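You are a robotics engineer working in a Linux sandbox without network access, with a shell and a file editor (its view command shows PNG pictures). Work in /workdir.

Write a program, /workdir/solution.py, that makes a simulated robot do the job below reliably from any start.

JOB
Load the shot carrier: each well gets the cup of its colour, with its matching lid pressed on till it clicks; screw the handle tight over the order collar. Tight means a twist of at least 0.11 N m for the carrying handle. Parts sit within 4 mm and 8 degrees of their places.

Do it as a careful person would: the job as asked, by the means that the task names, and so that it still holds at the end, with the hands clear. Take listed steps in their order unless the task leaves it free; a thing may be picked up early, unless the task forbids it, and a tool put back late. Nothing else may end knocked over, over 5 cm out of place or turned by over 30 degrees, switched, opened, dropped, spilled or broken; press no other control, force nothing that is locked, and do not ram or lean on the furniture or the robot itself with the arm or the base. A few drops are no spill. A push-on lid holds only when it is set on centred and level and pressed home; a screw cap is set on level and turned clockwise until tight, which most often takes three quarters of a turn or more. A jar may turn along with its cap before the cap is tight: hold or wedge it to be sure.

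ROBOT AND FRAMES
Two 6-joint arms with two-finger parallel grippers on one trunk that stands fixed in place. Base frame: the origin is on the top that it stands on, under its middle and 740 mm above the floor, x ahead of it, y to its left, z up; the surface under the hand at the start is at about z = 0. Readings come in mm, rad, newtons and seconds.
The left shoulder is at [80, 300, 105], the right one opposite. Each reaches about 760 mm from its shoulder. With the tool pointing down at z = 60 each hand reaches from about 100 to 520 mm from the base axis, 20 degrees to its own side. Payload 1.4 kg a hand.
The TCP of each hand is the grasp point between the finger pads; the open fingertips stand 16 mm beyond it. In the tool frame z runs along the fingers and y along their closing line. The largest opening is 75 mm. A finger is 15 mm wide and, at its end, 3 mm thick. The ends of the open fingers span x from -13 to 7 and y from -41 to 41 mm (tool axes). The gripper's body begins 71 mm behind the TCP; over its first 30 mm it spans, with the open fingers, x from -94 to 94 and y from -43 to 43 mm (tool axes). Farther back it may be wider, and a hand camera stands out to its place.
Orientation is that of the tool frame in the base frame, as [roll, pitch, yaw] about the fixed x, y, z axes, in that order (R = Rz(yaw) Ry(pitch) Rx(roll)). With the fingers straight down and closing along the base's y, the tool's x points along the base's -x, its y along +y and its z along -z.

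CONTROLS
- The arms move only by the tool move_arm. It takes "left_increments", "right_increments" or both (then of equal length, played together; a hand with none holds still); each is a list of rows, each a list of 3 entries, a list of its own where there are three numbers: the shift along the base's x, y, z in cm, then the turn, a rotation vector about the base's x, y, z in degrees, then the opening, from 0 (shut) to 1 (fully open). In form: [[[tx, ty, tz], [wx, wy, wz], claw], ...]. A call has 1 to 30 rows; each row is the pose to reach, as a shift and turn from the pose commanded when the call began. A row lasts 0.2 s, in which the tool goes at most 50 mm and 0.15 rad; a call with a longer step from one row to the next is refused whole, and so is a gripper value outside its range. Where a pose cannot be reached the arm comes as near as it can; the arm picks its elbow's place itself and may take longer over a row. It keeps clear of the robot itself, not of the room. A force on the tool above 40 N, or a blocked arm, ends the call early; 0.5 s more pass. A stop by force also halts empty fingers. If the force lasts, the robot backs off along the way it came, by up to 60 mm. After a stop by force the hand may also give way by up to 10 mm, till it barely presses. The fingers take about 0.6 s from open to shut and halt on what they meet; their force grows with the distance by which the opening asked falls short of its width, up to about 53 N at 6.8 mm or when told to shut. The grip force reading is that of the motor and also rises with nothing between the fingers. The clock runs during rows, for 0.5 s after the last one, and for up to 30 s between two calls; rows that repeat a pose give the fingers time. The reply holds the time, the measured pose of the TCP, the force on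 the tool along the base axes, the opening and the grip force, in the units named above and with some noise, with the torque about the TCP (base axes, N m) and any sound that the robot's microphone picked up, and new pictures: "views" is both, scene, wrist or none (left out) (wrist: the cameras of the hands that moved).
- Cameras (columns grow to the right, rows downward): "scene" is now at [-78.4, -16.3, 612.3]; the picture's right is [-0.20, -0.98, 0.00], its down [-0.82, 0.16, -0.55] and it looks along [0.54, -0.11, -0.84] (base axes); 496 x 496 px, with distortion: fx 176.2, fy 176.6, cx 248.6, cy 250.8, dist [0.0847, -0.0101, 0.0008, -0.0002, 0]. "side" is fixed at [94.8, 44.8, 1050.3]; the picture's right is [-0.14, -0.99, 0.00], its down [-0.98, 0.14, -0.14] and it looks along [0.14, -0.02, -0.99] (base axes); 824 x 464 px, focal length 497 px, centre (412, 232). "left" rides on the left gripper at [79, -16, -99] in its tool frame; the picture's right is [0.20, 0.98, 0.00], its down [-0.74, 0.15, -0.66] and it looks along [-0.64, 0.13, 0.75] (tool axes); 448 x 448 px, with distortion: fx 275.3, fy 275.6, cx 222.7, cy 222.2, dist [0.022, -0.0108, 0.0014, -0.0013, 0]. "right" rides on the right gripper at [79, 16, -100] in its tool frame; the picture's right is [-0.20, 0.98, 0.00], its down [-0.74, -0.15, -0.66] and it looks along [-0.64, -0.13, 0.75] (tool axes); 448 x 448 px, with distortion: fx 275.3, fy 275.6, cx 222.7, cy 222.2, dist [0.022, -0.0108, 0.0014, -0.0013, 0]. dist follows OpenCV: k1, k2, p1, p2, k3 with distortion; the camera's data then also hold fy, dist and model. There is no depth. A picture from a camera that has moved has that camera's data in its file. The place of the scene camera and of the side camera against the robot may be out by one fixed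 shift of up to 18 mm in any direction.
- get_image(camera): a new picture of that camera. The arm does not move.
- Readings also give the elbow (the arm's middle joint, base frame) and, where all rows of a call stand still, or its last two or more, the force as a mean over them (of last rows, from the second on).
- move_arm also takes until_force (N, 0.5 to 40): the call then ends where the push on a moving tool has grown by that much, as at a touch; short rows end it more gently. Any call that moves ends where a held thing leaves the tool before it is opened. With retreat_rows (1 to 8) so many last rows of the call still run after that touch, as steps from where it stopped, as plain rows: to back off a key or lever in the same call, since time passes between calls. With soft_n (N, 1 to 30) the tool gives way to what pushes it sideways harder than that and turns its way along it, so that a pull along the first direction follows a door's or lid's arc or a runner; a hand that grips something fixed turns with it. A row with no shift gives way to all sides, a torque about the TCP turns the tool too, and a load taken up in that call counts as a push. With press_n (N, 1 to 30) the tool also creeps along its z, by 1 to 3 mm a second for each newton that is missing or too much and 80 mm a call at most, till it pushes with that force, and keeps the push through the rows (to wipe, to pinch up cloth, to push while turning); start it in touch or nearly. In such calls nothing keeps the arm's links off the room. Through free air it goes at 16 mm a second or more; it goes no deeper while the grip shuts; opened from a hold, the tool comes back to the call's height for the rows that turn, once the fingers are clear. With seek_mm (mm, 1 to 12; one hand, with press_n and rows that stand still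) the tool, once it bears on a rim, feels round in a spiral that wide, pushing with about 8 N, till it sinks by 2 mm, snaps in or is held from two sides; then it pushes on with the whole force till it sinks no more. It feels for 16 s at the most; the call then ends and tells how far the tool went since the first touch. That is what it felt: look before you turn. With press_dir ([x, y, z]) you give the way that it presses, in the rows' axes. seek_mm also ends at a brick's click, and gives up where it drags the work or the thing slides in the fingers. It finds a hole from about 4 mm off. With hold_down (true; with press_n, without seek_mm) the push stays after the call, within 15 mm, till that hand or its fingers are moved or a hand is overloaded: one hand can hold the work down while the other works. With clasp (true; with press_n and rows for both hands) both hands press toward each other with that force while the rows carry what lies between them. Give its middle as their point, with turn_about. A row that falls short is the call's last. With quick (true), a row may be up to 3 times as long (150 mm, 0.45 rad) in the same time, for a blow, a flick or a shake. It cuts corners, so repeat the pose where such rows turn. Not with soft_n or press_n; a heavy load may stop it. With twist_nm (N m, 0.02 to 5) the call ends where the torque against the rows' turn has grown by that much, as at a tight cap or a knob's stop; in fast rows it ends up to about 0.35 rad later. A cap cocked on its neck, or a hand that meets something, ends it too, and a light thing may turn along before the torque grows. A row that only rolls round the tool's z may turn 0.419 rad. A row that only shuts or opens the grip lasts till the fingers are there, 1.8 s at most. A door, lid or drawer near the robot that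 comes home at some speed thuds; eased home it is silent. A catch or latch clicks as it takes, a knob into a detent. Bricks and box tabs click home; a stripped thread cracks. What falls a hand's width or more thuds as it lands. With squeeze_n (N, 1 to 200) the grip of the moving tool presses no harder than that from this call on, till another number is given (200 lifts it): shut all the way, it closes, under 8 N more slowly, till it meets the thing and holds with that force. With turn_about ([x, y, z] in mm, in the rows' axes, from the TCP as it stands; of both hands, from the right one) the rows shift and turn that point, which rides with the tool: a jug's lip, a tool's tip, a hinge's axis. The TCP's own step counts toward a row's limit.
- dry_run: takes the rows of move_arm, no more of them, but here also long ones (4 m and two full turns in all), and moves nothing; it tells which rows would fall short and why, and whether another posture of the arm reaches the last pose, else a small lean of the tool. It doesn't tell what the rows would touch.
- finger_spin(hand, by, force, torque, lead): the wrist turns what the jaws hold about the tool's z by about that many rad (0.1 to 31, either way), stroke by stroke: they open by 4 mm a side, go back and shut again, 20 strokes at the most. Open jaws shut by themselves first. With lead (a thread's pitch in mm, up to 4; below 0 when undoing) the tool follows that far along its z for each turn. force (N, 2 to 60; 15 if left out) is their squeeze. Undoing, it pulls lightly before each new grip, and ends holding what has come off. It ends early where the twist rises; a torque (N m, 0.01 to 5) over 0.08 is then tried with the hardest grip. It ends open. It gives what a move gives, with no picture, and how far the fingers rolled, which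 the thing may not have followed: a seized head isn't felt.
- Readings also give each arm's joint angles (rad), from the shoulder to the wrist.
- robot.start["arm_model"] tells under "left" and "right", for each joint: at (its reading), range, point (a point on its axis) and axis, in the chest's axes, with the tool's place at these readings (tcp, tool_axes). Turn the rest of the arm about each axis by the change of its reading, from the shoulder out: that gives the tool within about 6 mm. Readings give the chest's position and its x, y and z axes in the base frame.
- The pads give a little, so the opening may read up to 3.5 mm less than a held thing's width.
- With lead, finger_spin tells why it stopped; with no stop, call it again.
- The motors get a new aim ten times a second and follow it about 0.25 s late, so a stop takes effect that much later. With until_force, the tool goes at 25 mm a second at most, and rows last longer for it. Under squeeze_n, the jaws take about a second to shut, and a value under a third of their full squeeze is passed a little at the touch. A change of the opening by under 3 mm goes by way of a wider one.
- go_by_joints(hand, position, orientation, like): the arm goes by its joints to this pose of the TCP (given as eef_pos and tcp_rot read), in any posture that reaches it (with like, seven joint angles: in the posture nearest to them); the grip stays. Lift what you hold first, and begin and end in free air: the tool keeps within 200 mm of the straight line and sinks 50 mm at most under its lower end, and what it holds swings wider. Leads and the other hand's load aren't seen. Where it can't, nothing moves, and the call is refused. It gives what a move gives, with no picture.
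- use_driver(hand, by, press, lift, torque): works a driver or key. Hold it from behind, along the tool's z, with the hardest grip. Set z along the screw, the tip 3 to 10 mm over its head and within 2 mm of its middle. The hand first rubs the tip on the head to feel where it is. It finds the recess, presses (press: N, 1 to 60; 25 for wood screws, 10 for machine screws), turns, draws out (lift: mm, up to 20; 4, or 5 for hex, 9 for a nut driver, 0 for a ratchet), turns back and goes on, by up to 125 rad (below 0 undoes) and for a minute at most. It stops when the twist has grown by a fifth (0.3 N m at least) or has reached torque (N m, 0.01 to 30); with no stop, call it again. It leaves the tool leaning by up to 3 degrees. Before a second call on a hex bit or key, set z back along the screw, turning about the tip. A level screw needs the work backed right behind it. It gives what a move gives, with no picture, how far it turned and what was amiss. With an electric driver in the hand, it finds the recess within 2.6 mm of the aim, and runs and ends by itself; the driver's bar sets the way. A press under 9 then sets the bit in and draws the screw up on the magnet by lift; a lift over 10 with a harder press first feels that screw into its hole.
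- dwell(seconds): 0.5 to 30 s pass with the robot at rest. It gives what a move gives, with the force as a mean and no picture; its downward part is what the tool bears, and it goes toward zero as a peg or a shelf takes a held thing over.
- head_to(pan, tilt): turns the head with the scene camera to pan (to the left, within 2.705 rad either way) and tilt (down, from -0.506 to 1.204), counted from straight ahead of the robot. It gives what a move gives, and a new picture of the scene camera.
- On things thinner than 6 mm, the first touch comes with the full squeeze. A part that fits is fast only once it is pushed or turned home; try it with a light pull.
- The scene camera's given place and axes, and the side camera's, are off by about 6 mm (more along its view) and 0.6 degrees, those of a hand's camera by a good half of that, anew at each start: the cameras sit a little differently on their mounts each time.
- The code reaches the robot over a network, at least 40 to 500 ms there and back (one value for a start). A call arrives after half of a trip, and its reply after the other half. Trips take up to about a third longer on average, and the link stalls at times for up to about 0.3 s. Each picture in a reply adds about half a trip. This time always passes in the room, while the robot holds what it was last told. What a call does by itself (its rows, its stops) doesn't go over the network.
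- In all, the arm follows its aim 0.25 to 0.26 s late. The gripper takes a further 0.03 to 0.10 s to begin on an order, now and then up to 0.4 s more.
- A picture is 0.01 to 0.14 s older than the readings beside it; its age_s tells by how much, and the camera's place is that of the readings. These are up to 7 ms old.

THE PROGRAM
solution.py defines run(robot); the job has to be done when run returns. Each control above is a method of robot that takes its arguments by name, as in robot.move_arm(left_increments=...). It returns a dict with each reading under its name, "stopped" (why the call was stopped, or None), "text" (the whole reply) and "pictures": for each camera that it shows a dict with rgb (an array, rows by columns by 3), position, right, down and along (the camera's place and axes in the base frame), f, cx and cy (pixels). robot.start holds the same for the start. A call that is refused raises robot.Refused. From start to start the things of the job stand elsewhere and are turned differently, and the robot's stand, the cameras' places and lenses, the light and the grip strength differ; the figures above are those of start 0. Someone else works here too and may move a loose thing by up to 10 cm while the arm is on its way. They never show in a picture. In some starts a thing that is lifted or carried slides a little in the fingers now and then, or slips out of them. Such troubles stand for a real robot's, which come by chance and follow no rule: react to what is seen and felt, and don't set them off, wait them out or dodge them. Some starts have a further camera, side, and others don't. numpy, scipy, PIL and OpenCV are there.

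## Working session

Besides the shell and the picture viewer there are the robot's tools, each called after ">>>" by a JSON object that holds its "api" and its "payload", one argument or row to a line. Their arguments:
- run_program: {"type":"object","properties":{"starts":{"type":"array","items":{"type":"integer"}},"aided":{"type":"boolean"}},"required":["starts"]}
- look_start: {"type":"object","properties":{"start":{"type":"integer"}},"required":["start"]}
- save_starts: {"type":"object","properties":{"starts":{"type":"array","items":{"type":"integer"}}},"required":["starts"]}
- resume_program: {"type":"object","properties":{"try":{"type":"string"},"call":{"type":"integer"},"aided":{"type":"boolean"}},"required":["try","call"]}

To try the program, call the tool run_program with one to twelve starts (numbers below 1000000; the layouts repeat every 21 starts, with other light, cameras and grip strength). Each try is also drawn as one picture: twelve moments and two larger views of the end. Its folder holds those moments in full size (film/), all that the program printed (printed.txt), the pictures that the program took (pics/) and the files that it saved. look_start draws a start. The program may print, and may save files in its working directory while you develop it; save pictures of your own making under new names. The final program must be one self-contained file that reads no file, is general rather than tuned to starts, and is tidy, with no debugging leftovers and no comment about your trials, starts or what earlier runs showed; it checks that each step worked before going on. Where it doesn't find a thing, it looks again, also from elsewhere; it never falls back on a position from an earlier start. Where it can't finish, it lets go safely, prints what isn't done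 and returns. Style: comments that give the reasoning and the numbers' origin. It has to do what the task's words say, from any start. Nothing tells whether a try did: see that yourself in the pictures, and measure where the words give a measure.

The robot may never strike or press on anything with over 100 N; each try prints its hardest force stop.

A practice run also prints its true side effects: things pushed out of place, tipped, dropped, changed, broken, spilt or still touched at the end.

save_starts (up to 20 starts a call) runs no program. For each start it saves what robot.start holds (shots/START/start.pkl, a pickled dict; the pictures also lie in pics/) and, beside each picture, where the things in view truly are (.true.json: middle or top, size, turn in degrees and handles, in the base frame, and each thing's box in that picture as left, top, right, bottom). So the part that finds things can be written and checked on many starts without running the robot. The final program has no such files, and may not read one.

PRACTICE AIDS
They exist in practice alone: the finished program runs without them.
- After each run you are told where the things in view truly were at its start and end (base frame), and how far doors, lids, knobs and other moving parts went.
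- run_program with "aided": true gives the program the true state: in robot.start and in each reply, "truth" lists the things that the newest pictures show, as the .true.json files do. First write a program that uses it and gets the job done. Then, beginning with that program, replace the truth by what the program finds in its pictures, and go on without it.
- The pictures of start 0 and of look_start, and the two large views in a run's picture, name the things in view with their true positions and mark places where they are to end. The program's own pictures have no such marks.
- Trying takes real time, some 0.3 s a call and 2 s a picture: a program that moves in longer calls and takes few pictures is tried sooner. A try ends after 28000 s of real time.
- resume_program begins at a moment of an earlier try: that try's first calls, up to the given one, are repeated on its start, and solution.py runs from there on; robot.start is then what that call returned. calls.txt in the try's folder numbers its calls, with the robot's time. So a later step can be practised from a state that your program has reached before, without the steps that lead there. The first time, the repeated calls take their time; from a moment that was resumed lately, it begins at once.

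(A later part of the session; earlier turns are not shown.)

```bash
cd /workdir; cat src/g_find.py src/h_survey.py
```

```text
# ---------------------------------------------------------------------------- finding things

def grid(*axes):
    return np.stack(np.meshgrid(*axes, indexing="ij"), -1).reshape(-1, len(axes)).astype(float)


def disc(radius, z):
    return np.vstack([circle(0.35 * radius, z, 4), circle(0.7 * radius, z, 8), circle(radius, z, 14)])


def agreement(views, probes, places):
    """How well a thing at each place (x, y, yaw) explains the pictures.

    A probe is (points of the thing, a stuff, a weight): the weight counts as far as they show that stuff.
    """
    scores = []
    for some in np.array_split(places, len(places) // 4000 + 1):
        score = np.zeros(len(some))
        for points, stuff, weight in probes:
            flat = (some[:, :1] + 1j * some[:, 1:2]) + np.exp(1j * some[:, 2:]) * (points[:, 0] + 1j * points[:, 1])
            spots = np.stack([flat.real, flat.imag, np.broadcast_to(points[:, 2], flat.shape)], -1)
            shown, seen = 0, 0
            for view in views:
                pixels = view.project(spots)
                visible = 1 - sample(view.hidden, pixels)
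                shown = shown + (sample(view.like(stuff), pixels) * visible).mean(1)
                seen = seen + visible.mean(1)
            # The last term discounts what only one of many views shows.
            score += weight * shown / (np.maximum(seen, 0.35) + 0.1 * min(len(views), 4))
        scores.append(score)
    return np.concatenate(scores)


def best_place(views, probes, places, steps):
    """The best of these places, refined from the steps between them down to an eighth; and its score."""
    for _ in range(4):
        leaders = places[np.argsort(-agreement(views, probes, places))[:6]]
        steps = np.array(steps) / 2
        places = (leaders[:, None] + grid(*[[-s, 0, s] if s else [0] for s in steps])).reshape(-1, 3)
    scores = agreement(views, probes, places)
    return places[scores.argmax()], scores.max()


def find_leaflet(views):
    """The leaning sheet: paper along its edges, bare table before it, no paper beside or above it."""
    def sheet(ups, sides):
        up, side = grid(ups, sides).T
        return np.c_[up * np.cos(LEAFLET_SLOPE), side, up * np.sin(LEAFLET_SLOPE)]

    across, upward = np.linspace(-195, 195, 14), np.linspace(15, 270, 7)
    places = grid(np.arange(150, 800, 20), np.arange(-500, 501, 20), np.arange(-110, 111, 5) * DEG)
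    for band, steps in ((18, (20, 20, 5 * DEG)), (6, (16, 16, 3 * DEG))):
        inside, outside = LEAFLET_HALF - band, LEAFLET_HALF + band
        probes = [(sheet([band], across), "paper", 1), (sheet([band], across), "table", -0.5),
                  (grid([-1.5 * band], across, [0]), "table", 1), (sheet([100, 200], across), "table", -1),
                  (sheet(upward, [-inside, inside]), "paper", 1), (sheet(upward, [-outside, outside]), "paper", -1)]
        place, score = best_place(views, probes, places, steps)
        places = place[None]
    return Pose([*place[:2], 0], rot_z(place[2])), score


def well_probes(middle, colour, top=None):
    """An empty well is a ring of its colour; a filled one shows a disc of it, at the height `top`."""
    if top:
        return [(disc(21, top) + middle * [1, 1, 0], colour, 1 / 3)]
    return [(circle(24, WELL_TOP - 7, 12) + middle * [1, 1, 0], colour, 1 / 3),
            (circle(6, WELL_TOP - 7, 4) + middle * [1, 1, 0], colour, -1 / 3)]


def find_carrier(view, wells=None, near=None, tops=()):
    """The black disc with three coloured rings: its pose, its wells and a score of about 1."""
    middle, span = ([400, 0, 0], 450) if near is None else (near * [1, 1, 0], 130)
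    places = middle + grid(np.arange(-span, span, 8), np.arange(-span, span, 8), [0])
    plate = [(disc(72, DECK), "table", -1), (disc(72, DECK), "black", 1), (circle(98, DECK / 2, 16), "black", -1)]
    plate += [(disc(66, WELL_TOP), colour, 1) for colour in COLOURS]
    places = places[np.argsort(-agreement([view], plate, places))[:40]]
    places = (places[:, None] + grid([-2, 2], [-2, 2], np.arange(0, 360, 6) * DEG)).reshape(-1, 3)
    if wells is None:
        middles = [WELL_CIRCLE * heading(angle * DEG) + DECK * UP for angle in (0, 120, 240)]
        rings = [{colour: agreement([view], well_probes(m, colour), places) for colour in COLOURS} for m in middles]
        order = max(itertools.permutations(COLOURS, 3), key=lambda o: sum(r[c] for r, c in zip(rings, o)).max())
        wells = dict(zip(order, middles))
    probes = [probe for colour, m in wells.items() for probe in well_probes(m, colour, dict(tops).get(colour))]
    place, score = best_place([view], probes, places, (4, 4, 6 * DEG))
    return Pose([*place[:2], 0], rot_z(place[2])), wells, score


def part_probes(thing):
    """The top of a part shows its stuff, and what lies round it does not."""
    stuff, z, inner, outer = {"cup": (thing.colour, DRINK_LEVEL, 19, 28), "lid": (thing.colour, LID_HEIGHT - 4, 25, 34),
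                              "collar": ("white", COLLAR_HEIGHT - 2, 11, 21), "stand": ("white", 4, 24, 32),
                              "handle": ("black", HANDLE_HEIGHT - 8, 14, 27)}[thing.kind]
    return [(disc(inner, z), stuff, 1), (circle(outer, z, 16), stuff, -0.8), (circle(outer + 8, z, 12), "table", 0.2)]


def find_part(views, thing, allowed):
    """The best place for a part among those that show its stuff and pass the test `allowed`; and its score."""
    probes = part_probes(thing)
    top, stuff, _ = probes[0]
    spots = np.vstack([view.on_level(2 * np.argwhere((view.like(stuff) - view.hidden)[::2, ::2] > 0.6)[:, ::-1], top[0, 2])
                       for view in views] + [thing.place])
    places = np.unique((spots * [1, 1, 0] / 7).round(), axis=0) * 7
    places = places[allowed(places)]
    return best_place(views, probes, places, (7, 7, 0)) if len(places) else (thing.place, 0.0)


def hide_solids(view, solids, pose):
    for s in solids:
        view.hide(pose(np.vstack([circle(s.radius + 1, z, 16) for z in (s.bottom, s.top)]) + [s.x, s.y, 0]))


def hide_arm(view, arm):
    for *centre, radius in arm_balls(arm, arm.joints, arm.width):
        if (centre - view.pose.p) @ view.pose.R[:, 2] > 2 * radius:
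            view.hide(centre + circle(0.85 * radius + 4, 0, 10) @ view.pose.R.T)


# ---------------------------------------------------------------------------- looking round

SEEN, SURE = 0.5, 0.78  # scores of a part's probes; a clear sight of it gives about 1


class Survey(Room):
    """Fills the room with what the cameras show, and keeps it up to date."""

    def __init__(self, robot):
        super().__init__({hand: Arm(robot, hand) for hand in SIDE})
        self.robot = robot

    def bearing(self, arm, place):
        x, y, _ = place - arm.base
        return np.arctan2(y, x)

    def go_to_first(self, arm, poses, margin=25):
        """Travel to the first of these poses that is ahead of the mast, within reach and well above everything."""
        gap = self.obstacles(arm, tall=True)
        for pose in poses:
            joints = arm.joints_for(pose)
            if pose.p[0] > 40 and joint_margin(joints) > 0.06 and gap(arm_balls(arm, joints, WIDE)) > margin:
                try:
                    arm.follow(self.route(arm, pose, effort=3))
                except Failed:
                    continue
                return pose
        return None

    def rise(self, arm):
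        """Straight up until the fingers are above everything, leaning the hand as far as that takes; then open."""
        height = max([HANDLE_HEIGHT] + [t.place[2] + t.height for t in self.things.values()]) + 50
        for lean in range(0, 50, 5) if arm.pose.p[2] < height - 5 else ():
            pose = Pose([*arm.pose.p[:2], height], arm.pose.R @ rot_y(-lean * DEG))
            if min(joint_margin(arm.joints_for(arm.aim().toward(pose, share))) - 0.1 * share for share in (0.2, 0.5, 1)) > 0:
                arm.glide(pose)
                break
        if arm.width < WIDE - 2:
            arm.set_opening(WIDE)

    def park(self, arm):
        """Fold the arm up, as far to its own side as the wall lets it."""
        foot = arm_base(arm.hand) * [1, 1, 0]
        poses = [Pose(foot + radius * heading(bearing) + 170 * UP, tool_axes(bearing, 15 * DEG))
                 for bearing in SIDE[arm.hand] * DEG * np.array([30, 15, 0, -15, -30, -45]) for radius in (200, 160)]
        if min(norm(pose.p - arm.pose.p) for pose in poses) > 12:
            self.go_to_first(arm, poses)
        arm.parked = arm.joints

    def hide_robot(self, view, arms):
        for arm in arms:
            hide_arm(view, arm)
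        for x, y, radius, top in self.fixtures()[1:]:  # the mast leans away from the table and hides none of it
            hide_solids(view, [Solid("plain", radius + 4, 0, top)], Pose([x, y, 0]))
        return view

    def scene_view(self):
        return self.hide_robot(View(self.robot.get_image(camera="scene")["pictures"]["scene"]), self.arms.values())

    def hand_view(self, arm):
        return self.hide_robot(arm.look(), [self.other(arm)])

    def view_poses(self, arm, place, turn, tilt, height=150):
        """Poses from which the camera has a place in the clear half of its picture, the nearest to the wish first."""
        for less, more, higher in sorted(itertools.product((0, 0.3, 0.6, 1), range(0, 41, 8), (0, 40, 90)),
                                         key=lambda c: 40 * c[0] + c[1] + c[2] / 3):
            lean = (tilt + more) * DEG
            if lean < 52 * DEG:
                axes = tool_axes(self.bearing(arm, place) + (1 - less) * turn * DEG, lean)
                eye = axes @ arm.mount.p + height * UP + higher * UP
                ray = axes @ rot_y(-21 * DEG) @ UP
                yield Pose(place * [1, 1, 0] - (eye - ray * (eye[2] - DECK) / ray[2]) * [1, 1, 0] + (height + higher) * UP, axes)

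    def look_at(self, arm, place, turn=0, tilt=0, height=150):
        """A view of a place, or None if the arm cannot get one."""
        return self.go_to_first(arm, self.view_poses(arm, place, turn, tilt, height)) and self.hand_view(arm)

    def calibrate(self, arm):
        """Fit the arm's errors to the carrier, seen in postures that differ in every joint; returns views of all the table."""
        views, seen = [], []
        solids = carrier_solids(self.wells)
        for turn, tilt in ((0, 12), (45, 0), (50, 28), (0, 34), (-50, 28), (-45, 0), (0, -8)):
            view = self.look_at(arm, self.carrier.p, turn, tilt)
            if view is None:
                continue
            views.append(view)
            rough = find_carrier(view, self.wells, self.carrier.p)[0]
            fit = fit_outline(view, solids, rough, 30, 5 * DEG, (9, 6, 4, 3, 2, 2))
            log("calibration view", arm.hand, turn, tilt, fit.share, fit.count, (fit.pose.p - self.carrier.p).round(1))  # DEV
            if fit.share > 0.6 and fit.count > 150 and (not seen or norm(fit.pose.p - self.carrier.p) < 25):
                seen.append((view.joints, self.carrier, view.pose.inverse() * fit.pose))
                arm.calibrate(seen)
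        if len(seen) < 3:
            return []
        views += self.sweep(arm)
        for _ in range(2):  # the camera's place and its turn depend on each other
            arm.locate_camera(views)
            arm.calibrate(seen)
        log("calibrated", arm.hand, arm.left_over.round(1), (arm.error / ERROR_SD).round(2))  # DEV
        for view in views:
            view.pose = arm.pose_at(view.joints) * arm.mount
        return views

    def sweep(self, arm):
        """Pictures of the table all round an arm."""
        foot = arm_base(arm.hand) * [1, 1, 0]
        views = []
        for bearing in SIDE[arm.hand] * DEG * np.array([-65, -35, -5, 25]):
            pose = self.go_to_first(arm, [Pose(foot + radius * heading(bearing) + 180 * UP, tool_axes(bearing, tilt * DEG))
                                          for radius, tilt in ((215, 10), (215, 17), (160, 20))])
            if pose:
                views.append(self.hand_view(arm))
        return views

    def is_open_table(self, places, thing):
        """Which of these places a thing could stand at."""
        x, y, _ = self.leaflet.inverse()(places).T
        free = (x < LEAFLET_TO_WALL) & ((x < 0) | (np.abs(y) > LEAFLET_HALF))
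        reach = np.min([norm((places - a.base)[:, :2]) for a in self.arms.values()], axis=0)
        free &= (reach > 90) & (reach < 880)
        free &= (places[:, 0] > -20) & (norm(places - self.carrier.p) > 70 + thing.radius)
        for *middle, radius, _ in self.fixtures():
            free &= norm(places[:, :2] - middle) > radius + 10
        for t in self.things.values():
            if t is not thing:
                free &= norm((places - t.place)[:, :2]) > 0.7 * (t.radius + thing.radius)
        return free

    def hide_known(self, views, but=None):
        """Mask the carrier and the known things, so that they are not taken for the one that is sought."""
        for view in views:
            hide_solids(view, self.loaded_solids(but), self.carrier)
            for thing in self.loose_things():
                if thing is not but:
                    hide_solids(view, thing.solids, Pose(thing.place))
        return views

    def identify(self, views, wanted):
        """Enter the wanted things that the views show, the surest first; return the scores of all."""
        def search(thing):
            return find_part(views, thing, lambda places: self.is_open_table(places, thing))

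        self.hide_known(views)
        found, scores = {t: search(t) for t in wanted}, {}
        while found:
            thing = max(found, key=lambda t: found[t][1])
            thing.place, scores[thing] = found.pop(thing)
            log("found", thing.name, thing.place.round(), round(scores[thing], 2), true_miss(self, thing.name, thing.place))  # DEV
            if scores[thing] > SEEN:
                self.things[thing.name] = thing
                self.hide_known(views)
                found.update({t: search(t) for t in found if t.colour == thing.colour})
        return scores

    def close_views(self, place):
        """Views of a place and 10 cm round it from three sides, by the nearer arm if it can."""
        views = []
        for arm in sorted(self.arms.values(), key=lambda a: norm(a.base - place)):
            if len(views) < 2:
                self.park(self.other(arm))
                views += filter(None, [self.look_at(arm, place, turn, 0, 180) for turn in (45, 0, -45)])
        return views

    def wide_views(self):
        views = []
        for arm in self.arms.values():
            self.park(self.other(arm))
            views += self.sweep(arm)
            self.park(arm)
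        return views + [self.scene_view()]

    def seek(self, thing):
        """Look for a thing round its last place, then all over the table; only a close look counts."""
        def allowed(places):
            return self.is_open_table(places, thing) & np.all([norm(places - p) > 30 for p in refuted], axis=0)

        wide, refuted = [], []
        for _ in range(4):
            close = self.hide_known(self.close_views(thing.place), thing)
            place, score = find_part(close, thing, lambda p: self.is_open_table(p, thing) & (norm(p - thing.place) < 140))
            log("seek", thing.name, len(wide), len(close), place.round(), score, true_miss(self, thing.name, place))  # DEV
            keep("seek", views=close, job=self, name=thing.name)  # DEV
            if score > SEEN:
                thing.place, self.things[thing.name] = place, thing
                return
            refuted.append(thing.place)
            wide = (wide or self.hide_known(self.wide_views(), thing)) + close
            place, score = find_part(wide, thing, allowed)
            log("seek wide", place.round(), score, true_miss(self, thing.name, place))  # DEV
            if score < SEEN / 2:
                break
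            thing.place = place
        thing.place = refuted[0]
        raise Failed(f"the {thing.name} is nowhere to be seen")

    def strays(self, view, target):
        """The loose things that a view shows near the target, away from where they were."""
        def is_stray(thing):
            def allowed(places):
                moved = norm(places - thing.place)
                return (moved > 25) & (moved < 120) & (norm(places - target.place) < 130) & self.is_open_table(places, thing)
            place, score = find_part([view], thing, allowed)
            return score > 0.7 and fit_outline(view, thing.solids, Pose(place), (8, 8, 2), 0).count > 50

        self.hide_known([view])
        return [t for t in self.loose_things() if t is not target and is_stray(t)]

    def look_round(self):
        for arm in self.arms.values():
            self.rise(arm)
        scene = self.scene_view()
        self.leaflet, _ = find_leaflet([scene])
        self.carrier, self.wells, _ = find_carrier(scene)
        for arm in self.arms.values():
            self.park(arm)
        self.carrier, self.wells, _ = find_carrier(self.scene_view())
        views = []
        for arm in self.arms.values():
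            for _ in range(3):
                own = self.calibrate(arm)
                self.park(arm)
                scene = self.scene_view()
                carrier = find_carrier(scene, self.wells)[0]
                if own and norm(carrier.p - self.carrier.p) < 12:
                    break
                log("carrier moved", carrier.p, self.carrier.p, len(own))  # DEV
                self.carrier = carrier  # the landmark was moved meanwhile
            else:
                raise Failed(f"the {arm.hand} camera does not see the carrier well")
            views += own
        views.append(scene)
        wanted = [Thing(kind, colour, np.zeros(3)) for kind in ("cup", "lid") for colour in COLOURS]
        wanted += [Thing(kind, None, np.zeros(3)) for kind in ("collar", "handle", "stand")]
        keep("survey", views=views, job=self)  # DEV
        for thing, score in self.identify(views, wanted).items():
            if score < SURE and self.belongs(thing):
                self.seek(thing)
```

```bash
cd /workdir; cat src/i_hands.py
```

```text
# ---------------------------------------------------------------------------- picking and placing

# How each kind is held: the height on its axis that comes to (x, z) of the tool frame, and the squeeze.
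# A cup hangs by its rim with the fingertips still above the well's ring; the collar is taken by its upper half.
Hold = namedtuple("Hold", "height x z squeeze")
HOLDS = {"cup": Hold(51, -6, -8, 18), "lid": Hold(6, -0.5, 10, 30), "collar": Hold(14, -1, 8, 25),
         "handle": Hold(96, -3, 2, 50)}
Stance = namedtuple("Stance", "cost yaw opening")
Plan = namedtuple("Plan", "cost arm tilt take put")
OVER_CUPS = CUP_HEIGHT + 10  # fingertips at this height pass over all that stands on the table but the handle
OVER_LOAD = DECK + LID_SEAT + LID_HEIGHT + 10  # and a part's foot at this one, over all on the carrier


def hold_pose(thing, foot, yaw, tilt):
    """The tool's pose that holds a thing standing at foot, with the fingertips at least 1.5 mm above that."""
    hold, axes = HOLDS[thing.kind], tool_axes(yaw, tilt)
    pose = Pose(foot + hold.height * UP - axes @ [hold.x, 0, hold.z], axes)
    return pose.raised(max(0, foot[2] + 1.5 - tip_height(pose)))


def tip_height(pose):
    return pose(FINGER[:3])[:, 2].min()


def hover_height(thing, pose):
    """How far above a holding pose the hand stops to look."""
    return max(OVER_CUPS, thing.place[2] + thing.height + 10) - tip_height(pose)


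def least_share(thing):
    """How much of its outline a thing shows at least; the handle's chrome shaft mirrors the table behind it."""
    return 0.3 if thing.kind == "handle" else 0.45


def longest_run(stances):
    """The most stances that follow each other without a gap in yaw."""
    gaps = np.nonzero(np.diff([s.yaw for s in stances]) > 11 * DEG)[0] + 1
    return max((stances[a:b] for a, b in zip([0, *gaps], [*gaps, len(stances)])), key=len)


class Hands(Survey):
    """Takes things and sets them down."""

    target = None  # the thing that a hand last went for

    def stances(self, arm, thing, foot, tilt, openings, lift, widest=120, least_margin=0.03):
        """Each way to hold a thing at foot, and `lift` above it, turned up to `widest` degrees from the arm."""
        gap = self.obstacles(arm, [thing], later=True)
        found = []
        for turn in range(-widest, widest + 1, 10):
            yaw = self.bearing(arm, foot) + turn * DEG
            pose = hold_pose(thing, foot, yaw, tilt)
            joints = arm.joints_for(pose)
            margin = min(joint_margin(joints), joint_margin(arm.joints_for(pose.raised(lift))))
            if margin < least_margin:
                continue
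            clear_when_shut = gap(arm_balls(arm, joints, 2 * thing.radius + 5))
            for opening in openings:
                clear = min(gap(arm_balls(arm, joints, opening)), clear_when_shut)
                if clear > 1:
                    cost = (turn / 45) ** 2 + 60 / min(clear, 20) + 0.3 / min(margin, 0.15)
                    found.append(Stance(cost + 0.3 * (openings[0] - opening), yaw, opening))
        return found

    def choose(self, thing, goal, screwing=False):
        """The best arm and stances to take a thing and to set its foot down at goal, or None."""
        openings = [min(WIDE, 2 * thing.radius + spare) for spare in (24, 11)]
        plans = []
        for arm, tilt in itertools.product(self.arms.values(), np.arange(0, 56, 5) * DEG):
            hover = hover_height(thing, hold_pose(thing, thing.place, 0, tilt))
            take = min(self.stances(arm, thing, thing.place, tilt, openings, hover), default=None)
            if take is None:
                continue
            take = take._replace(cost=take.cost + 20 * len(self.crowding(thing)))
            if screwing:  # from the anticlockwise end of as long a stroke as there is room for
                run = longest_run(self.stances(arm, thing, goal, tilt, openings[:1], OVER_LOAD - goal[2], 60, 0.07))
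                put = run[-1]._replace(cost=100 / len(run)) if len(run) > 3 else None
            else:
                lift = OVER_LOAD - goal[2] if goal[2] else hover
                put = min(self.stances(arm, thing, goal, tilt, [2 * thing.radius + 5], lift), default=None)
            if put:  # at about 15 degrees the camera sees the held thing and its place best
                plans.append(Plan(take.cost + put.cost + (tilt / DEG - 15) ** 2 / 80, arm, tilt, take, put))
        return min(plans, key=lambda plan: plan.cost, default=None)

    def locate(self, view, thing, span):
        """Update a thing's place from a view, which must show it within about `span` of where it was."""
        def fit_from(start):
            return fit_outline(view, thing.solids, guess, (span, span, 3), 0, start=start)

        guess = Pose(thing.place)
        places = thing.place * [1, 1, 0] + grid(*[np.arange(-span, span + 1, 3)] * 2, [0])
        fit = best_fit(map(fit_from, (guess, Pose(best_place([view], part_probes(thing), places, (3, 3, 0))[0]))))
        # A cup's rim has two edges, and a fit may lock onto the wrong one: try nearer, farther, higher and lower.
        sight = unit(fit.pose(thing.height * UP) - view.pose.p)
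        fit = best_fit([fit] + [fit_from(fit.pose.shifted(far * sight + up * UP)) for far, up in grid([-5, 5], [-1.5, 1.5])])
        log("locate", thing.name, fit.share, fit.count, (fit.pose.p - thing.place).round(1), fit.pose.p.round(1), true_miss(self, thing.name, fit.pose.p))  # DEV
        keep("locate", view=view, solids=thing.solids, pose=fit.pose, name=thing.name, guess=guess, span=span)  # DEV
        if fit.share < least_share(thing):
            raise Failed(f"the {thing.name} is not where it was")
        thing.place = fit.pose.p
        return fit.share  # DEV

    def grasp(self, thing, plan, wary=True):
        """Go down round a thing in three stages, looking after each, and shut the fingers on it."""
        def goal():
            return hold_pose(thing, thing.place, plan.take.yaw, plan.tilt)

        arm, self.target = plan.arm, thing
        self.park(self.other(arm))
        self.travel(arm, goal().raised(hover_height(thing, goal())))
        view = self.hand_view(arm)
        self.locate(view, thing, 15)
        for stray in self.strays(view, thing) if wary else ():
            log("stray", stray.name)  # DEV
            self.seek(stray)
            raise Failed(f"the {stray.name} was in the way")
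        arm.opening = plan.take.opening
        for height in (thing.place[2] + thing.height + 4 - tip_height(goal()), 0):
            arm.settle(goal().raised(height))
            self.locate(arm.look(), thing, 3)
        log("grasp miss", (goal().p - arm.pose.p).round(2))  # DEV
        if norm(goal().p - arm.pose.p) > 1.5:
            arm.settle(goal())
        self.shut(arm, thing, plan.take.yaw)

    def shut(self, arm, thing, yaw):
        arm.grasp = arm.grip = arm.pose.inverse() * Pose(thing.place, rot_z(yaw))
        arm.grasp.p[1] = 0  # the fingers draw it to their middle
        arm.set_opening(0, squeeze_n=HOLDS[thing.kind].squeeze)
        arm.held, thing.seat = thing, None
        log("gripped", arm.width, arm.reply[arm.hand + "_grip_force"])  # DEV
        if not arm.is_holding():
            raise Failed(f"the fingers shut to {arm.width:.0f} mm on the {thing.name}")

    def crowding(self, thing):
        """The taller neighbours that a thing could catch on as it is lifted."""
        return [t for t in self.loose_things()
                if t.height > thing.height and norm((t.place - thing.place)[:2]) < t.berth + thing.radius + 5]

    def pick(self, thing, plan, wary=True):
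        arm = plan.arm
        away = unit(sum(((thing.place - t.place) * [1, 1, 0] for t in self.crowding(thing)), np.zeros(3)))
        self.grasp(thing, plan, wary)
        arm.glide(arm.aim().shifted((hover_height(thing, arm.pose) - 3) * UP + 12 * away), step=8)
        self.measure_grip(arm, arm.look())

    def measure_grip(self, arm, view):
        """See how the held thing sits between the fingers, and mask it in the view."""
        def fit_from(start, slide_sd, swing_sd):
            return fit_outline(held, thing.solids, Pose(), (2, 0.5, slide_sd), np.array([1, swing_sd, 1]) * DEG,
                               pivot=pivot.p, start=start)

        thing, held = arm.held, view.unmasked()
        if not arm.is_holding():
            raise Failed(f"the {thing.name} slipped out of the fingers")
        for other in self.things.values():
            if other.kind == "cup" and thing.kind == "lid" and other.colour == thing.colour:  # their edges look alike
                hide_solids(held, [Solid("plain", other.radius, 0, other.height)], Pose(other.place))
            elif other.seat is not None and (other.place - arm.pose.p)[:2] @ unit((view.pose.p - arm.pose.p)[:2]) > 25:
                hide_solids(held, other.solids, Pose(other.place))
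        held.pose, pivot = arm.grasp.inverse() * arm.mount, Pose(HOLDS[thing.kind].height * UP)
        fit = fit_from(arm.grasp.inverse() * arm.grip, 2, 0.3 if thing.kind == "lid" else 3)
        # It may also have slid down, or swung between the pads.
        slid = best_fit(fit_from(pivot * Pose(-down * UP, rot_y(swing * DEG)) * pivot.inverse(), 12, 5)
                        for down, swing in grid([0, 6, 12, 19], [-8, 0, 8])) if fit.share < 0.72 else fit
        grip = arm.grasp * fit.pose
        if slid.merit > max(fit.merit + 0.1, least_share(thing) + 0.25) and slid.count > 1.15 * fit.count:
            log("slid", fit.share, slid.share)  # DEV
            fit, grip = slid, arm.grasp * slid.pose
            arm.grasp = grip
        log("grip", thing.name, arm.width, fit.share, fit.count, (grip.p - arm.grip.p).round(1), (rotvec(grip.R @ arm.grip.R.T) / DEG).round(1), true_miss(self, thing.name, arm.pose(grip.p)))  # DEV
        held.pose = arm.mount  # DEV
        keep("grip", view=held, solids=thing.solids, pose=grip, name=thing.name, guess=arm.grip)  # DEV
        arm.last_share = fit.share  # DEV
        if fit.share > least_share(thing) + 0.05:
            arm.grip = grip
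            if fit.pose.p[2] < -13:
                raise Failed(f"the {thing.name} has slid to the fingertips")
        hide_solids(view, thing.solids, arm.pose * arm.grip)

    def lower(self, arm, goal, height):
        """Shake the held thing down toward `height` above goal; returns how high it stays."""
        arm.glide(goal.raised(height), step=1.5, shake=0.7, calm=5)
        log("lowered to", height, (rot_z(-yaw_and_tilt(goal.R)[0]) @ (arm.pose(arm.grip.p) - goal(arm.grip.p))).round(1), arm.reply[arm.hand + "_force"], true_miss(self, arm.held.name, goal(arm.grip.p)))  # DEV
        return arm.pose.p[2] - goal.p[2]

    def let_go(self, arm):
        """Open just enough to clear the thing, and rise until the fingertips are above it."""
        thing = arm.held
        thing.place = arm.pose(arm.grip.p)
        arm.set_opening(2 * thing.radius + 6)
        arm.held = None
        arm.glide(arm.aim().raised(thing.place[2] + thing.height + 12 - tip_height(arm.pose)), step=3, shake=0.5)
        log("let go", thing.name, true_miss(self, thing.name, thing.place))  # DEV

    def free_spots(self, thing):
        """Places with room for the fingers, nearest first; between the arms and the things there is surely table."""
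        known = [arm_base(hand) for hand in SIDE] + [self.carrier.p] + [t.place for t in self.things.values()]
        table = cv2.convexHull(np.float32(known)[:, :2].copy())
        spots = np.array([s for s in grid(np.arange(150, 600, 30), np.arange(-420, 421, 30), [0])
                          if cv2.pointPolygonTest(table, tuple(s[:2]), False) > 0])
        room = [norm((spots - t.place)[:, :2]) - t.radius for t in self.things.values() if t is not thing]
        room += [norm(spots - self.carrier.p) - 79, -self.leaflet.inverse()(spots)[:, 0]]
        spots = spots[np.min(room, axis=0) > thing.radius + 25]
        return spots[np.argsort(norm(spots - thing.place))]

    def set_down(self, arm, spot, yaw):
        thing = arm.held
        goal = Pose(spot, rot_z(yaw)) * arm.grip.inverse()
        self.travel(arm, goal.raised(25))
        arm.settle(goal.raised(12))
        for depth in (4, 9, 14):  # until the table holds it up
            if self.lower(arm, goal, -depth) > 2.5 - depth:
                break
        self.let_go(arm)
        thing.place[2] = 0

    def rearrange(self, moved, wanted, limit):
        """Set a thing down elsewhere, so that the plan which `wanted` makes costs less than limit; False if no place will do."""
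        home, choices = moved.place, []
        spots = self.free_spots(moved)
        for spot in spots[::len(spots) // 14 + 1]:
            first = self.choose(moved, spot)
            moved.place = spot
            second = first and first.take.cost < 20 and wanted()
            moved.place = home
            if second and second.cost < limit:
                choices.append((first.cost / 2 + second.cost + norm(spot - home) / 200, first, spot))
        if choices:
            _, plan, spot = min(choices, key=lambda choice: choice[0])
            log("relay", moved.name, spot, plan.arm.hand, plan.tilt / DEG)  # DEV
            self.pick(moved, plan)
            self.set_down(plan.arm, spot, plan.put.yaw)
            self.rise(plan.arm)
        return bool(choices)

    def free_hand(self, arm):
        """After a mishap: put back on the table what the hand still holds, and lift it clear."""
        thing = arm.held
        if thing:  # a move ends where the thing leaves the fingers
            thing.place = arm.pose(arm.grip.p) * [1, 1, 0]
        if arm.is_holding() and thing.turned:
            self.let_go(arm)
        elif arm.is_holding():
            tilt = yaw_and_tilt(arm.grip.R.T)[1]
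            choices = [(stance.cost + norm(spot - thing.place) / 50, stance.yaw, tuple(spot))
                       for spot in self.free_spots(thing)[:40]
                       for stance in self.stances(arm, thing, spot, tilt, [2 * thing.radius + 6], 45, 60)]
            if not choices:
                raise Failed(f"there is no room to put the {thing.name} down")
            _, yaw, spot = min(choices)
            self.set_down(arm, spot, yaw)
        arm.held = None
        self.rise(arm)

    def withdraw(self, arm):
        try:
            self.free_hand(arm)
            self.park(arm)
        except (Failed, self.robot.Refused) as error:
            print(f"The {arm.hand} hand is not clear: {error}.")
```

```bash
cd /workdir; cat src/j_job.py src/z_run.py; cat dev/rec.py; cat dev/build.py
```

```text
# ---------------------------------------------------------------------------- the job

PITCH, THREAD = 1.25, 4.0  # M8; the handle first rests on the thread this far above the collar
# How far above its seat each kind meets its counterpart, and how well it has to be centred there.
ENTRY = {"collar": (STUD_TOP - DECK, 0.6), "cup": (WELL_TOP - DECK, 1.0), "lid": (CUP_HEIGHT - LID_SEAT, 0.7),
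         "handle": (STUD_TOP - DECK - COLLAR_HEIGHT - THREAD, 0.6)}


class Job(Reaching):
    def measure_carrier(self, view):
        """The carrier's pose in a view, if it shows well enough; the room's map follows it."""
        solids = self.loaded_solids()
        fit = fit_outline(view, solids, self.carrier, (4, 4, 2), np.array([0.4, 0.4, 3]) * DEG)
        if fit.share < 0.6:
            tops = {t.colour: t.seat[2] + t.solids[0].top for kind in ("cup", "lid")
                    for t in self.things.values() if t.kind == kind and t.seat is not None}
            rough = find_carrier(view, self.wells, self.carrier.p, tops)[0]
            moved = fit_outline(view, solids, rough, (10, 10, 2), np.array([0.4, 0.4, 8]) * DEG, (9, 6, 4, 2.5, 2))
            log("carrier search", fit.share, moved.share)  # DEV
            fit = moved if moved.share > fit.share + 0.1 else fit
        log("carrier", fit.share, fit.count, (fit.pose.p - self.carrier.p).round(1), (rotvec(fit.pose.R @ self.carrier.R.T) / DEG).round(1))  # DEV
        keep("carrier", view=view, solids=solids, pose=fit.pose, name="carrier")  # DEV
        if fit.share < 0.45 or fit.count < 40:
            return None
        self.carrier = Pose(fit.pose.p * [1, 1, 0], turn_between(fit.pose.R[:, 2], UP) @ fit.pose.R)
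        for thing in self.things.values():
            if thing.seat is not None:
                thing.place = self.carrier(thing.seat)
        return fit.pose

    def shows_seated(self, view, thing):
        """Whether a view shows the thing in its seat, to within the 4 mm that the job allows."""
        seat, others = thing.seat, [s._replace(stuff="plain") for s in self.loaded_solids(thing)]
        carrier = self.measure_carrier(view) or self.carrier
        fit = fit_outline(view, moved_solids(thing.solids, seat) + others, carrier, 1, 0, (4, 2.5, 2))
        # One picture hardly tells the distance, so only the miss across the line of sight counts.
        miss = norm(np.cross(fit.pose.p - carrier.p, unit(carrier(seat + thing.height * UP) - view.pose.p)))
        log("seated?", thing.name, fit.share, fit.count, miss, true_miss(self, thing.name, carrier(seat)))  # DEV
        keep("seated", view=view, solids=moved_solids(thing.solids, seat) + others, pose=fit.pose, name=thing.name)  # DEV
        return fit.share > 0.45 and miss < 4

    def line_up(self, arm, seat, yaw):
        """Bring the held thing upright to just above a seat; returns the tool's pose that seats it."""
        entry, tolerance = ENTRY[arm.held.kind]
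        goal = Pose(self.carrier(seat), rot_z(yaw)) * arm.grip.inverse()
        for _ in range(6):
            far = norm((goal.p - arm.pose.p)[:2]) > 12
            if far:
                self.travel(arm, goal.raised(OVER_LOAD - seat[2] - 3))
            else:
                arm.settle(goal.raised(entry + 5))
            view = arm.look()
            self.measure_grip(arm, view)
            carrier = self.measure_carrier(view)
            if carrier is None:
                raise Failed("the carrier is not where it was")
            goal = Pose(carrier(seat), rot_z(yaw)) * arm.grip.inverse()
            miss = goal(arm.grip.p) - arm.pose(arm.grip.p)
            log("line up", miss.round(1))  # DEV
            if not far and norm(miss[:2]) < tolerance:
                break
        return goal

    def insert(self, arm, seat, yaw):
        """Lower the held thing into a seat.  Where it stays on a rim or sinks past the seat, it is lifted and aimed anew."""
        entry = ENTRY[arm.held.kind][0]
        beyond = 7 if arm.held.kind == "handle" else 3  # nothing but the thread would hold the handle up
        for nudge in (0, 0, 1.5, -1.5):  # along the line of sight, where the camera is least sure
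            goal = self.line_up(arm, seat, yaw).shifted(nudge * heading(yaw))
            entered = entry < 12 or self.lower(arm, goal, entry - 9) < entry - 4
            if entered and -5.5 < self.lower(arm, goal, -beyond) < 4.5:
                return goal
            arm.glide(goal.raised(entry + 5), step=3, shake=0.7)
        raise Failed(f"the {arm.held.name} does not go into its seat")

    def press(self, arm, goal, clicks):
        """Push the held lid down harder and harder until it clicks, which takes about 12 N."""
        for force in np.arange(4, 27, 2.5):
            skid = norm((arm.pose(arm.grip.p) - goal(arm.grip.p))[:2])
            if arm.clicks > clicks or skid > 5:
                break
            arm.glide(arm.bearing_down(goal, force), step=2, shake=0.7, calm=5)
            log("pressed", force, (rot_z(-yaw_and_tilt(goal.R)[0]) @ (arm.pose(arm.grip.p) - goal(arm.grip.p))).round(1), arm.reply[arm.hand + "_force"], true_miss(self, arm.held.name, goal(arm.grip.p)))  # DEV
        arm.glide(goal, step=6, calm=5)
        if arm.clicks == clicks:
            raise Failed(f"the {arm.held.name} did not click")

    def screw(self, arm, seat):
        """Turn the held handle clockwise about the stud, stroke by stroke, until it is tight.

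        The loaded carrier turns along on the table from about 0.15 N m, too near the 0.11 that is asked for.
        So the hand presses it down with 6 N, under which it holds to 0.4 N m.
        """
        def pose(yaw, push=0):
            proud = max(0, THREAD - handle.turned / TURN * PITCH)
            return arm.bearing_down(Pose(self.carrier(seat) + proud * UP, rot_z(yaw)) * arm.grip.inverse(), push)

        def carrier_turn():
            view, before = arm.look(rows=3), self.carrier
            hide_solids(view, handle.solids, arm.pose * arm.grip)
            self.measure_carrier(view)
            return rotvec(before.R @ self.carrier.R.T)[2]

        handle, twists, dragged, resisted = arm.held, arm.held.twists, 0.0, False
        yaw, tilt = yaw_and_tilt(arm.aim().R)
        run = longest_run(self.stances(arm, handle, self.carrier(seat), tilt, [50], 6, 70, 0.07))
        if len(run) < 3:
            raise Failed("there is no room to turn the handle")
        while handle.turned < 2 * THREAD / PITCH * TURN:
            carrier_turn()
            while yaw > run[0].yaw + 3 * DEG:
                ending = resisted or handle.turned > (THREAD / PITCH - 0.35) * TURN
                step = min(yaw - run[0].yaw, (7 if ending else 24) * DEG)
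                push = 6 if ending else min(6, 2 + handle.turned)  # lightly while the thread catches
                arm.send([arm.reach(pose(y, push)) for y in np.linspace(yaw, yaw - step, int(step / (5 * DEG)) + 2)])
                yaw -= step
                handle.turned += step
                dragged = 0.6 * dragged + carrier_turn()  # fading, so that slow wobble does not add up
                twists.append(arm.reply[arm.hand + "_wrist_torque"][2])
                log("screw", round(handle.turned / DEG), "T", twists[-1], "drag", dragged / DEG, "lag", wrap(yaw_and_tilt(arm.pose.R)[0] - yaw) / DEG, arm.reply[arm.hand + "_force"], true_screw())  # DEV
                # Turning freely, the reading scatters by 0.06 N m about its median.
                if (twists[-1] - np.median(twists)) / 0.26 + dragged / (14 * DEG) > 1:
                    if ending:
                        arm.glide(pose(yaw_and_tilt(arm.pose.R)[0]), step=4)
                        return
                    resisted, dragged = True, 0.0
            arm.glide(pose(yaw), step=4)
            arm.set_opening(50)
            arm.follow([arm.reach(pose(y)) for y in np.linspace(yaw, run[-1].yaw, 22)])
            yaw = run[-1].yaw
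            arm.settle(pose(yaw))
            arm.set_opening(0)
            if not arm.is_holding():
                raise Failed("the handle did not stay on the stud")
        raise Failed("the handle does not get tight")

    def plan_for(self, thing, goal):
        """A plan to take a thing to goal, after bringing it nearer or clearing its neighbours away if need be."""
        def wanted():
            return self.choose(thing, goal, screwing=thing.kind == "handle")

        plan = wanted()
        for _ in range(3):
            if plan is None and self.distance(thing) > 610:
                self.bring_nearer(thing)
                plan = wanted()
        # A hand that leans much sees its place badly; a stance that costs 20 leaves the fingers some 4 mm of room.
        cramped = plan is None or plan.take.cost > 20
        if (cramped or plan.tilt > 32 * DEG) and not thing.turned:
            parts = sorted(filter(self.belongs, self.loose_things()), key=lambda t: norm(t.place - thing.place))
            if any(self.rearrange(t, wanted, plan.cost - 3 if plan else np.inf) for t in parts[:4 if cramped else 1]):
                plan = wanted()
        if plan is None:
            raise Failed(f"no arm can take the {thing.name} to the carrier")
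        log("plan", thing.name, plan.cost, plan.arm.hand, plan.tilt / DEG, plan.take.yaw / DEG, plan.take.opening, plan.put.yaw / DEG)  # DEV
        return plan

    def mount(self, thing, seat, wary):
        """Take a thing to its seat, fasten it, let go and check that it is there."""
        rest = seat + THREAD * UP * (thing.kind == "handle")
        plan = self.plan_for(thing, self.carrier(rest))
        arm = plan.arm
        if thing.turned:  # already on the thread, so it must not be lifted
            self.grasp(thing, plan._replace(take=plan.put), wary=False)
        else:
            self.pick(thing, plan, wary)
            clicks = arm.clicks
            goal = self.insert(arm, rest, plan.put.yaw)
            if thing.kind == "lid":
                self.press(arm, goal, clicks)
        if thing.kind == "handle":
            keep("screw", job=self, seat=seat, hand=arm.hand)  # DEV
            self.screw(arm, seat)
        thing.seat, thing.fastened = seat, True
        self.let_go(arm)
        arm.opening = WIDE
        if not self.shows_seated(arm.look(rows=2), thing):
            raise Failed(f"the {thing.name} does not show in its seat")

    def recover(self, thing, seat):
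        """After a mishap: free the hands and find out whether the thing is in its seat or where else it is."""
        for arm in self.arms.values():
            self.free_hand(arm)
        if self.target is not thing and self.target in self.loose_things():
            self.seek(self.target)
        if norm((thing.place - self.carrier.p)[:2]) < 90:
            thing.seat = seat
            if any(self.shows_seated(view, thing) for view in self.close_views(self.carrier.p)):
                return
        thing.seat = None
        self.seek(thing)
        thing.turned, thing.fastened = 0.0, False

    def seats(self):
        """Each part's seat in the leaflet's order; of one kind the near ones go first, which clears the way to the far ones."""
        seats = {"collar": DECK * UP}
        for kind, height in (("cup", 0), ("lid", LID_SEAT)):
            parts = sorted((self.things[f"{colour} {kind}"] for colour in self.wells), key=self.distance)
            seats.update({t.name: self.wells[t.colour] + height * UP for t in parts})
        return {**seats, "handle": (DECK + COLLAR_HEIGHT) * UP}

    def load(self, thing, seat):
        keep("load", job=self, name=thing.name, seat=seat)  # DEV
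        for attempt in range(7):
            try:
                if attempt:
                    self.recover(thing, seat)
                if thing.seat is None or (thing.kind in ("lid", "handle") and not thing.fastened):
                    self.mount(thing, seat, wary=attempt < 3)
                return
            except (Failed, self.robot.Refused) as error:
                log("FAILED", error)  # DEV
                trouble = error
        raise Failed(trouble)


def run(robot):
    robot = Rec(robot)  # DEV
    job = Job(robot)
    to_do = {"parts": None}
    try:
        job.look_round()
        to_do = job.seats()
        for name, seat in list(to_do.items()):
            job.load(job.things[name], seat)
            del to_do[name]
        print("The carrier is loaded and its handle is tight.")
        log("DONE")  # DEV
    except (Failed, robot.Refused) as error:
        print(f"Stopped: {error}.  Not loaded: {', '.join(to_do)}.")
        log("STOPPED", error)  # DEV
    for arm in job.arms.values():
        job.withdraw(arm)
import pickle, time as _time, types as _types, traceback as _tb, builtins as _b
np.set_printoptions(precision=2,suppress=True,linewidth=200)
_R=[None]
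class Rec:
    """records every call (development only)"""
    def __init__(s,robot):
        s._r=robot; s.start=robot.start; s.Refused=robot.Refused; s.n=0; s.t=0; s.truth={}; _R[0]=s
        s._f=open('log.pkl','wb'); s._put(('start',{},robot.start,None)); s.tag=None
    def _put(s,x):
        r=dict(x[2])
        if x[0]!='start': r['pictures']={c:{k:(cv2.imencode('.jpg',v,[1,97])[1] if k=='rgb' else v) for k,v in p.items()} for c,p in (r.get('pictures') or {}).items()}
        pickle.dump((x[0],x[1],r,x[3]),s._f); s._f.flush()
    def __getattr__(s,name):
        fn=getattr(s._r,name)
        def call(**kw):
            r=fn(**kw); s.n+=1; s.t=r.get('t',s.t); s._put((name,kw,r,s.tag))
            for t in r.get('truth') or []: s.truth[t['name']]=t
            odd={k:v for k,v in r.items() if v and not any(w in k for w in ('text','eef_pos','tcp_rot','_force','wrist_torque','grip_width','joint','elbow','chest','head pan','truth','pictures','mean force','stops so far')) and k!='t'}
            if odd: log('   !',name,odd)
            return r
        return call
_out=[None]
def log(*a):
    if _R[0] is None: return _b.print(*a) if __import__('os').environ.get('V') else None
    if _out[0] is None: _out[0]=open('out.txt','w')
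    _out[0].write(f'[{_R[0].n} {_R[0].t:.0f}s] '+' '.join(f'{x:.2f}' if isinstance(x,(float,np.floating)) else str(x) for x in a)+'\n'); _out[0].flush()
def _plain(x):
    if isinstance(x,Pose): return ('Pose',x.p,x.R)
    if isinstance(x,View): return ('View',{k:(cv2.imencode('.png',(v*0.6).clip(0,255).round().astype(np.uint8))[1] if k=='rgb' else np.packbits(v>0.5) if k=='hidden' else _plain(v)) for k,v in vars(x).items() if k!='maps'})
    if isinstance(x,(Arm,Thing,Room)): return ('Obj',type(x).__name__,{k:_plain(v) for k,v in vars(x).items() if k!='robot'})
    if isinstance(x,dict): return {k:_plain(v) for k,v in x.items()}
    if isinstance(x,Solid): return ('Solid',tuple(x))
    if isinstance(x,(list,tuple,set)): return [_plain(v) for v in x]
    return x
def keep(tag,**kw):
    if _R[0] is not None:
        with open('keep.pkl','ab') as f: pickle.dump((tag,_R[0].n,_plain(kw)),f)
def true_rel(name):
    T=_R[0].truth; w=name.split(); k=[n for n in T if all(x in n.split() for x in w)]
    if not k or 'shot carrier' not in T: return None
    t,c=T[k[0]],T['shot carrier']
    return dict(at=t['centre'][:2],z=t['foot_top_z'],tilt=t['tilt'],yaw=t['yaw'],carrier=c['centre'][:2]+[c['yaw']])
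def true_miss(job,name,p):
    """true foot minus believed foot, both relative to the carrier; and true tilt"""
    t=_R[0] and true_rel(name)
    if not t: return ''
    c=Pose(t['carrier'][:2]+[0],rot_z(t['carrier'][2]*DEG)); a=np.arctan2(*(job.carrier.R@c.R.T)[1::-1,0]); a=wrap(12*a)/12
    q=job.carrier.p+rot_z(a)@(np.r_[t['at'],t['z'][0]]-c.p)
    return f"T{(q-p).round().astype(int)} t{t['tilt']:.0f}"
def true_screw():
    t=_R[0] and true_rel('handle')
    return f"z{t['z'][0]} t{t['tilt']} y{t['yaw']} c{t['carrier']}" if t else ''
if 'run' in globals():
    _run=run
    def run(robot):
        try: _run(robot)
        except Exception as e: log(_tb.format_exc()); _b.print('CRASH',repr(e))
import glob,sys,re
src=''.join(open(f).read() for f in sorted(glob.glob('/workdir/src/*.py')))
if 'final' in sys.argv:
    src=''.join(l for l in src.splitlines(True) if not l.rstrip().endswith('# DEV')).rstrip()+'\n'
else:
    src+='\n'+open('/workdir/dev/rec.py').read()
    for f in sys.argv[1:]: src+='\n'+open('/workdir/dev/'+f).read()
compile(src,'s','exec'); open('/workdir/solution.py','w').write(src); print(len(src.splitlines()),'lines')
```

```bash
cd /workdir/dev; cat ed.py; cat o; cat s; ./o 028:127 "grep -v settle" | grep -n -i "yellow cup\|pinch\|FAILED\|beside\|slid aside\|STOPPED" | cut -c1-220 | head -40
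```

```text
import glob
def sub(name,old,new,count=1):
    p=glob.glob(f'/workdir/src/{name}*.py')[0]; s=open(p).read()
    assert s.count(old)>=1,('missing',name,old)
    assert count!=1 or s.count(old)==1,('many',name,old)
    open(p,'w').write(s.replace(old,new))
def between(name,a,b,new):
    p=glob.glob(f'/workdir/src/{name}*.py')[0]; s=open(p).read()
    i=s.index(a); j=s.index(b,i+1) if b else len(s)
    open(p,'w').write(s[:i]+new+s[j:])
#!/bin/bash
# o run[:start] [grep -v pattern]
r=${1%%:*}; s=${1#*:}; [ "$s" = "$1" ] && s='*'
for f in /workdir/runs/$(printf %03d $r)_start$s/out.txt; do echo "== $f"; sed "s/'//g; s/\.0\b//g; s/, carrier: .*//; s/  */ /g; s/\[ /[/g" $f | grep -Ev "${2:-XXXX}"; done
#!/bin/bash
./o $1 | grep -E "==|seek|stray|FAILED|slid|search|moved|relay|DONE|STOPPED|Error|!|found.*T\[[^]]*[0-9]{2}" | grep -v "heard: snap}" | sed 's#/workdir/runs/##' | cut -c1-${3:-130} | head -${2:-90}./o: line 4: printf: 028: invalid octal number
sed: can't read /workdir/runs/002_start127/out.txt: No such file or directory
```

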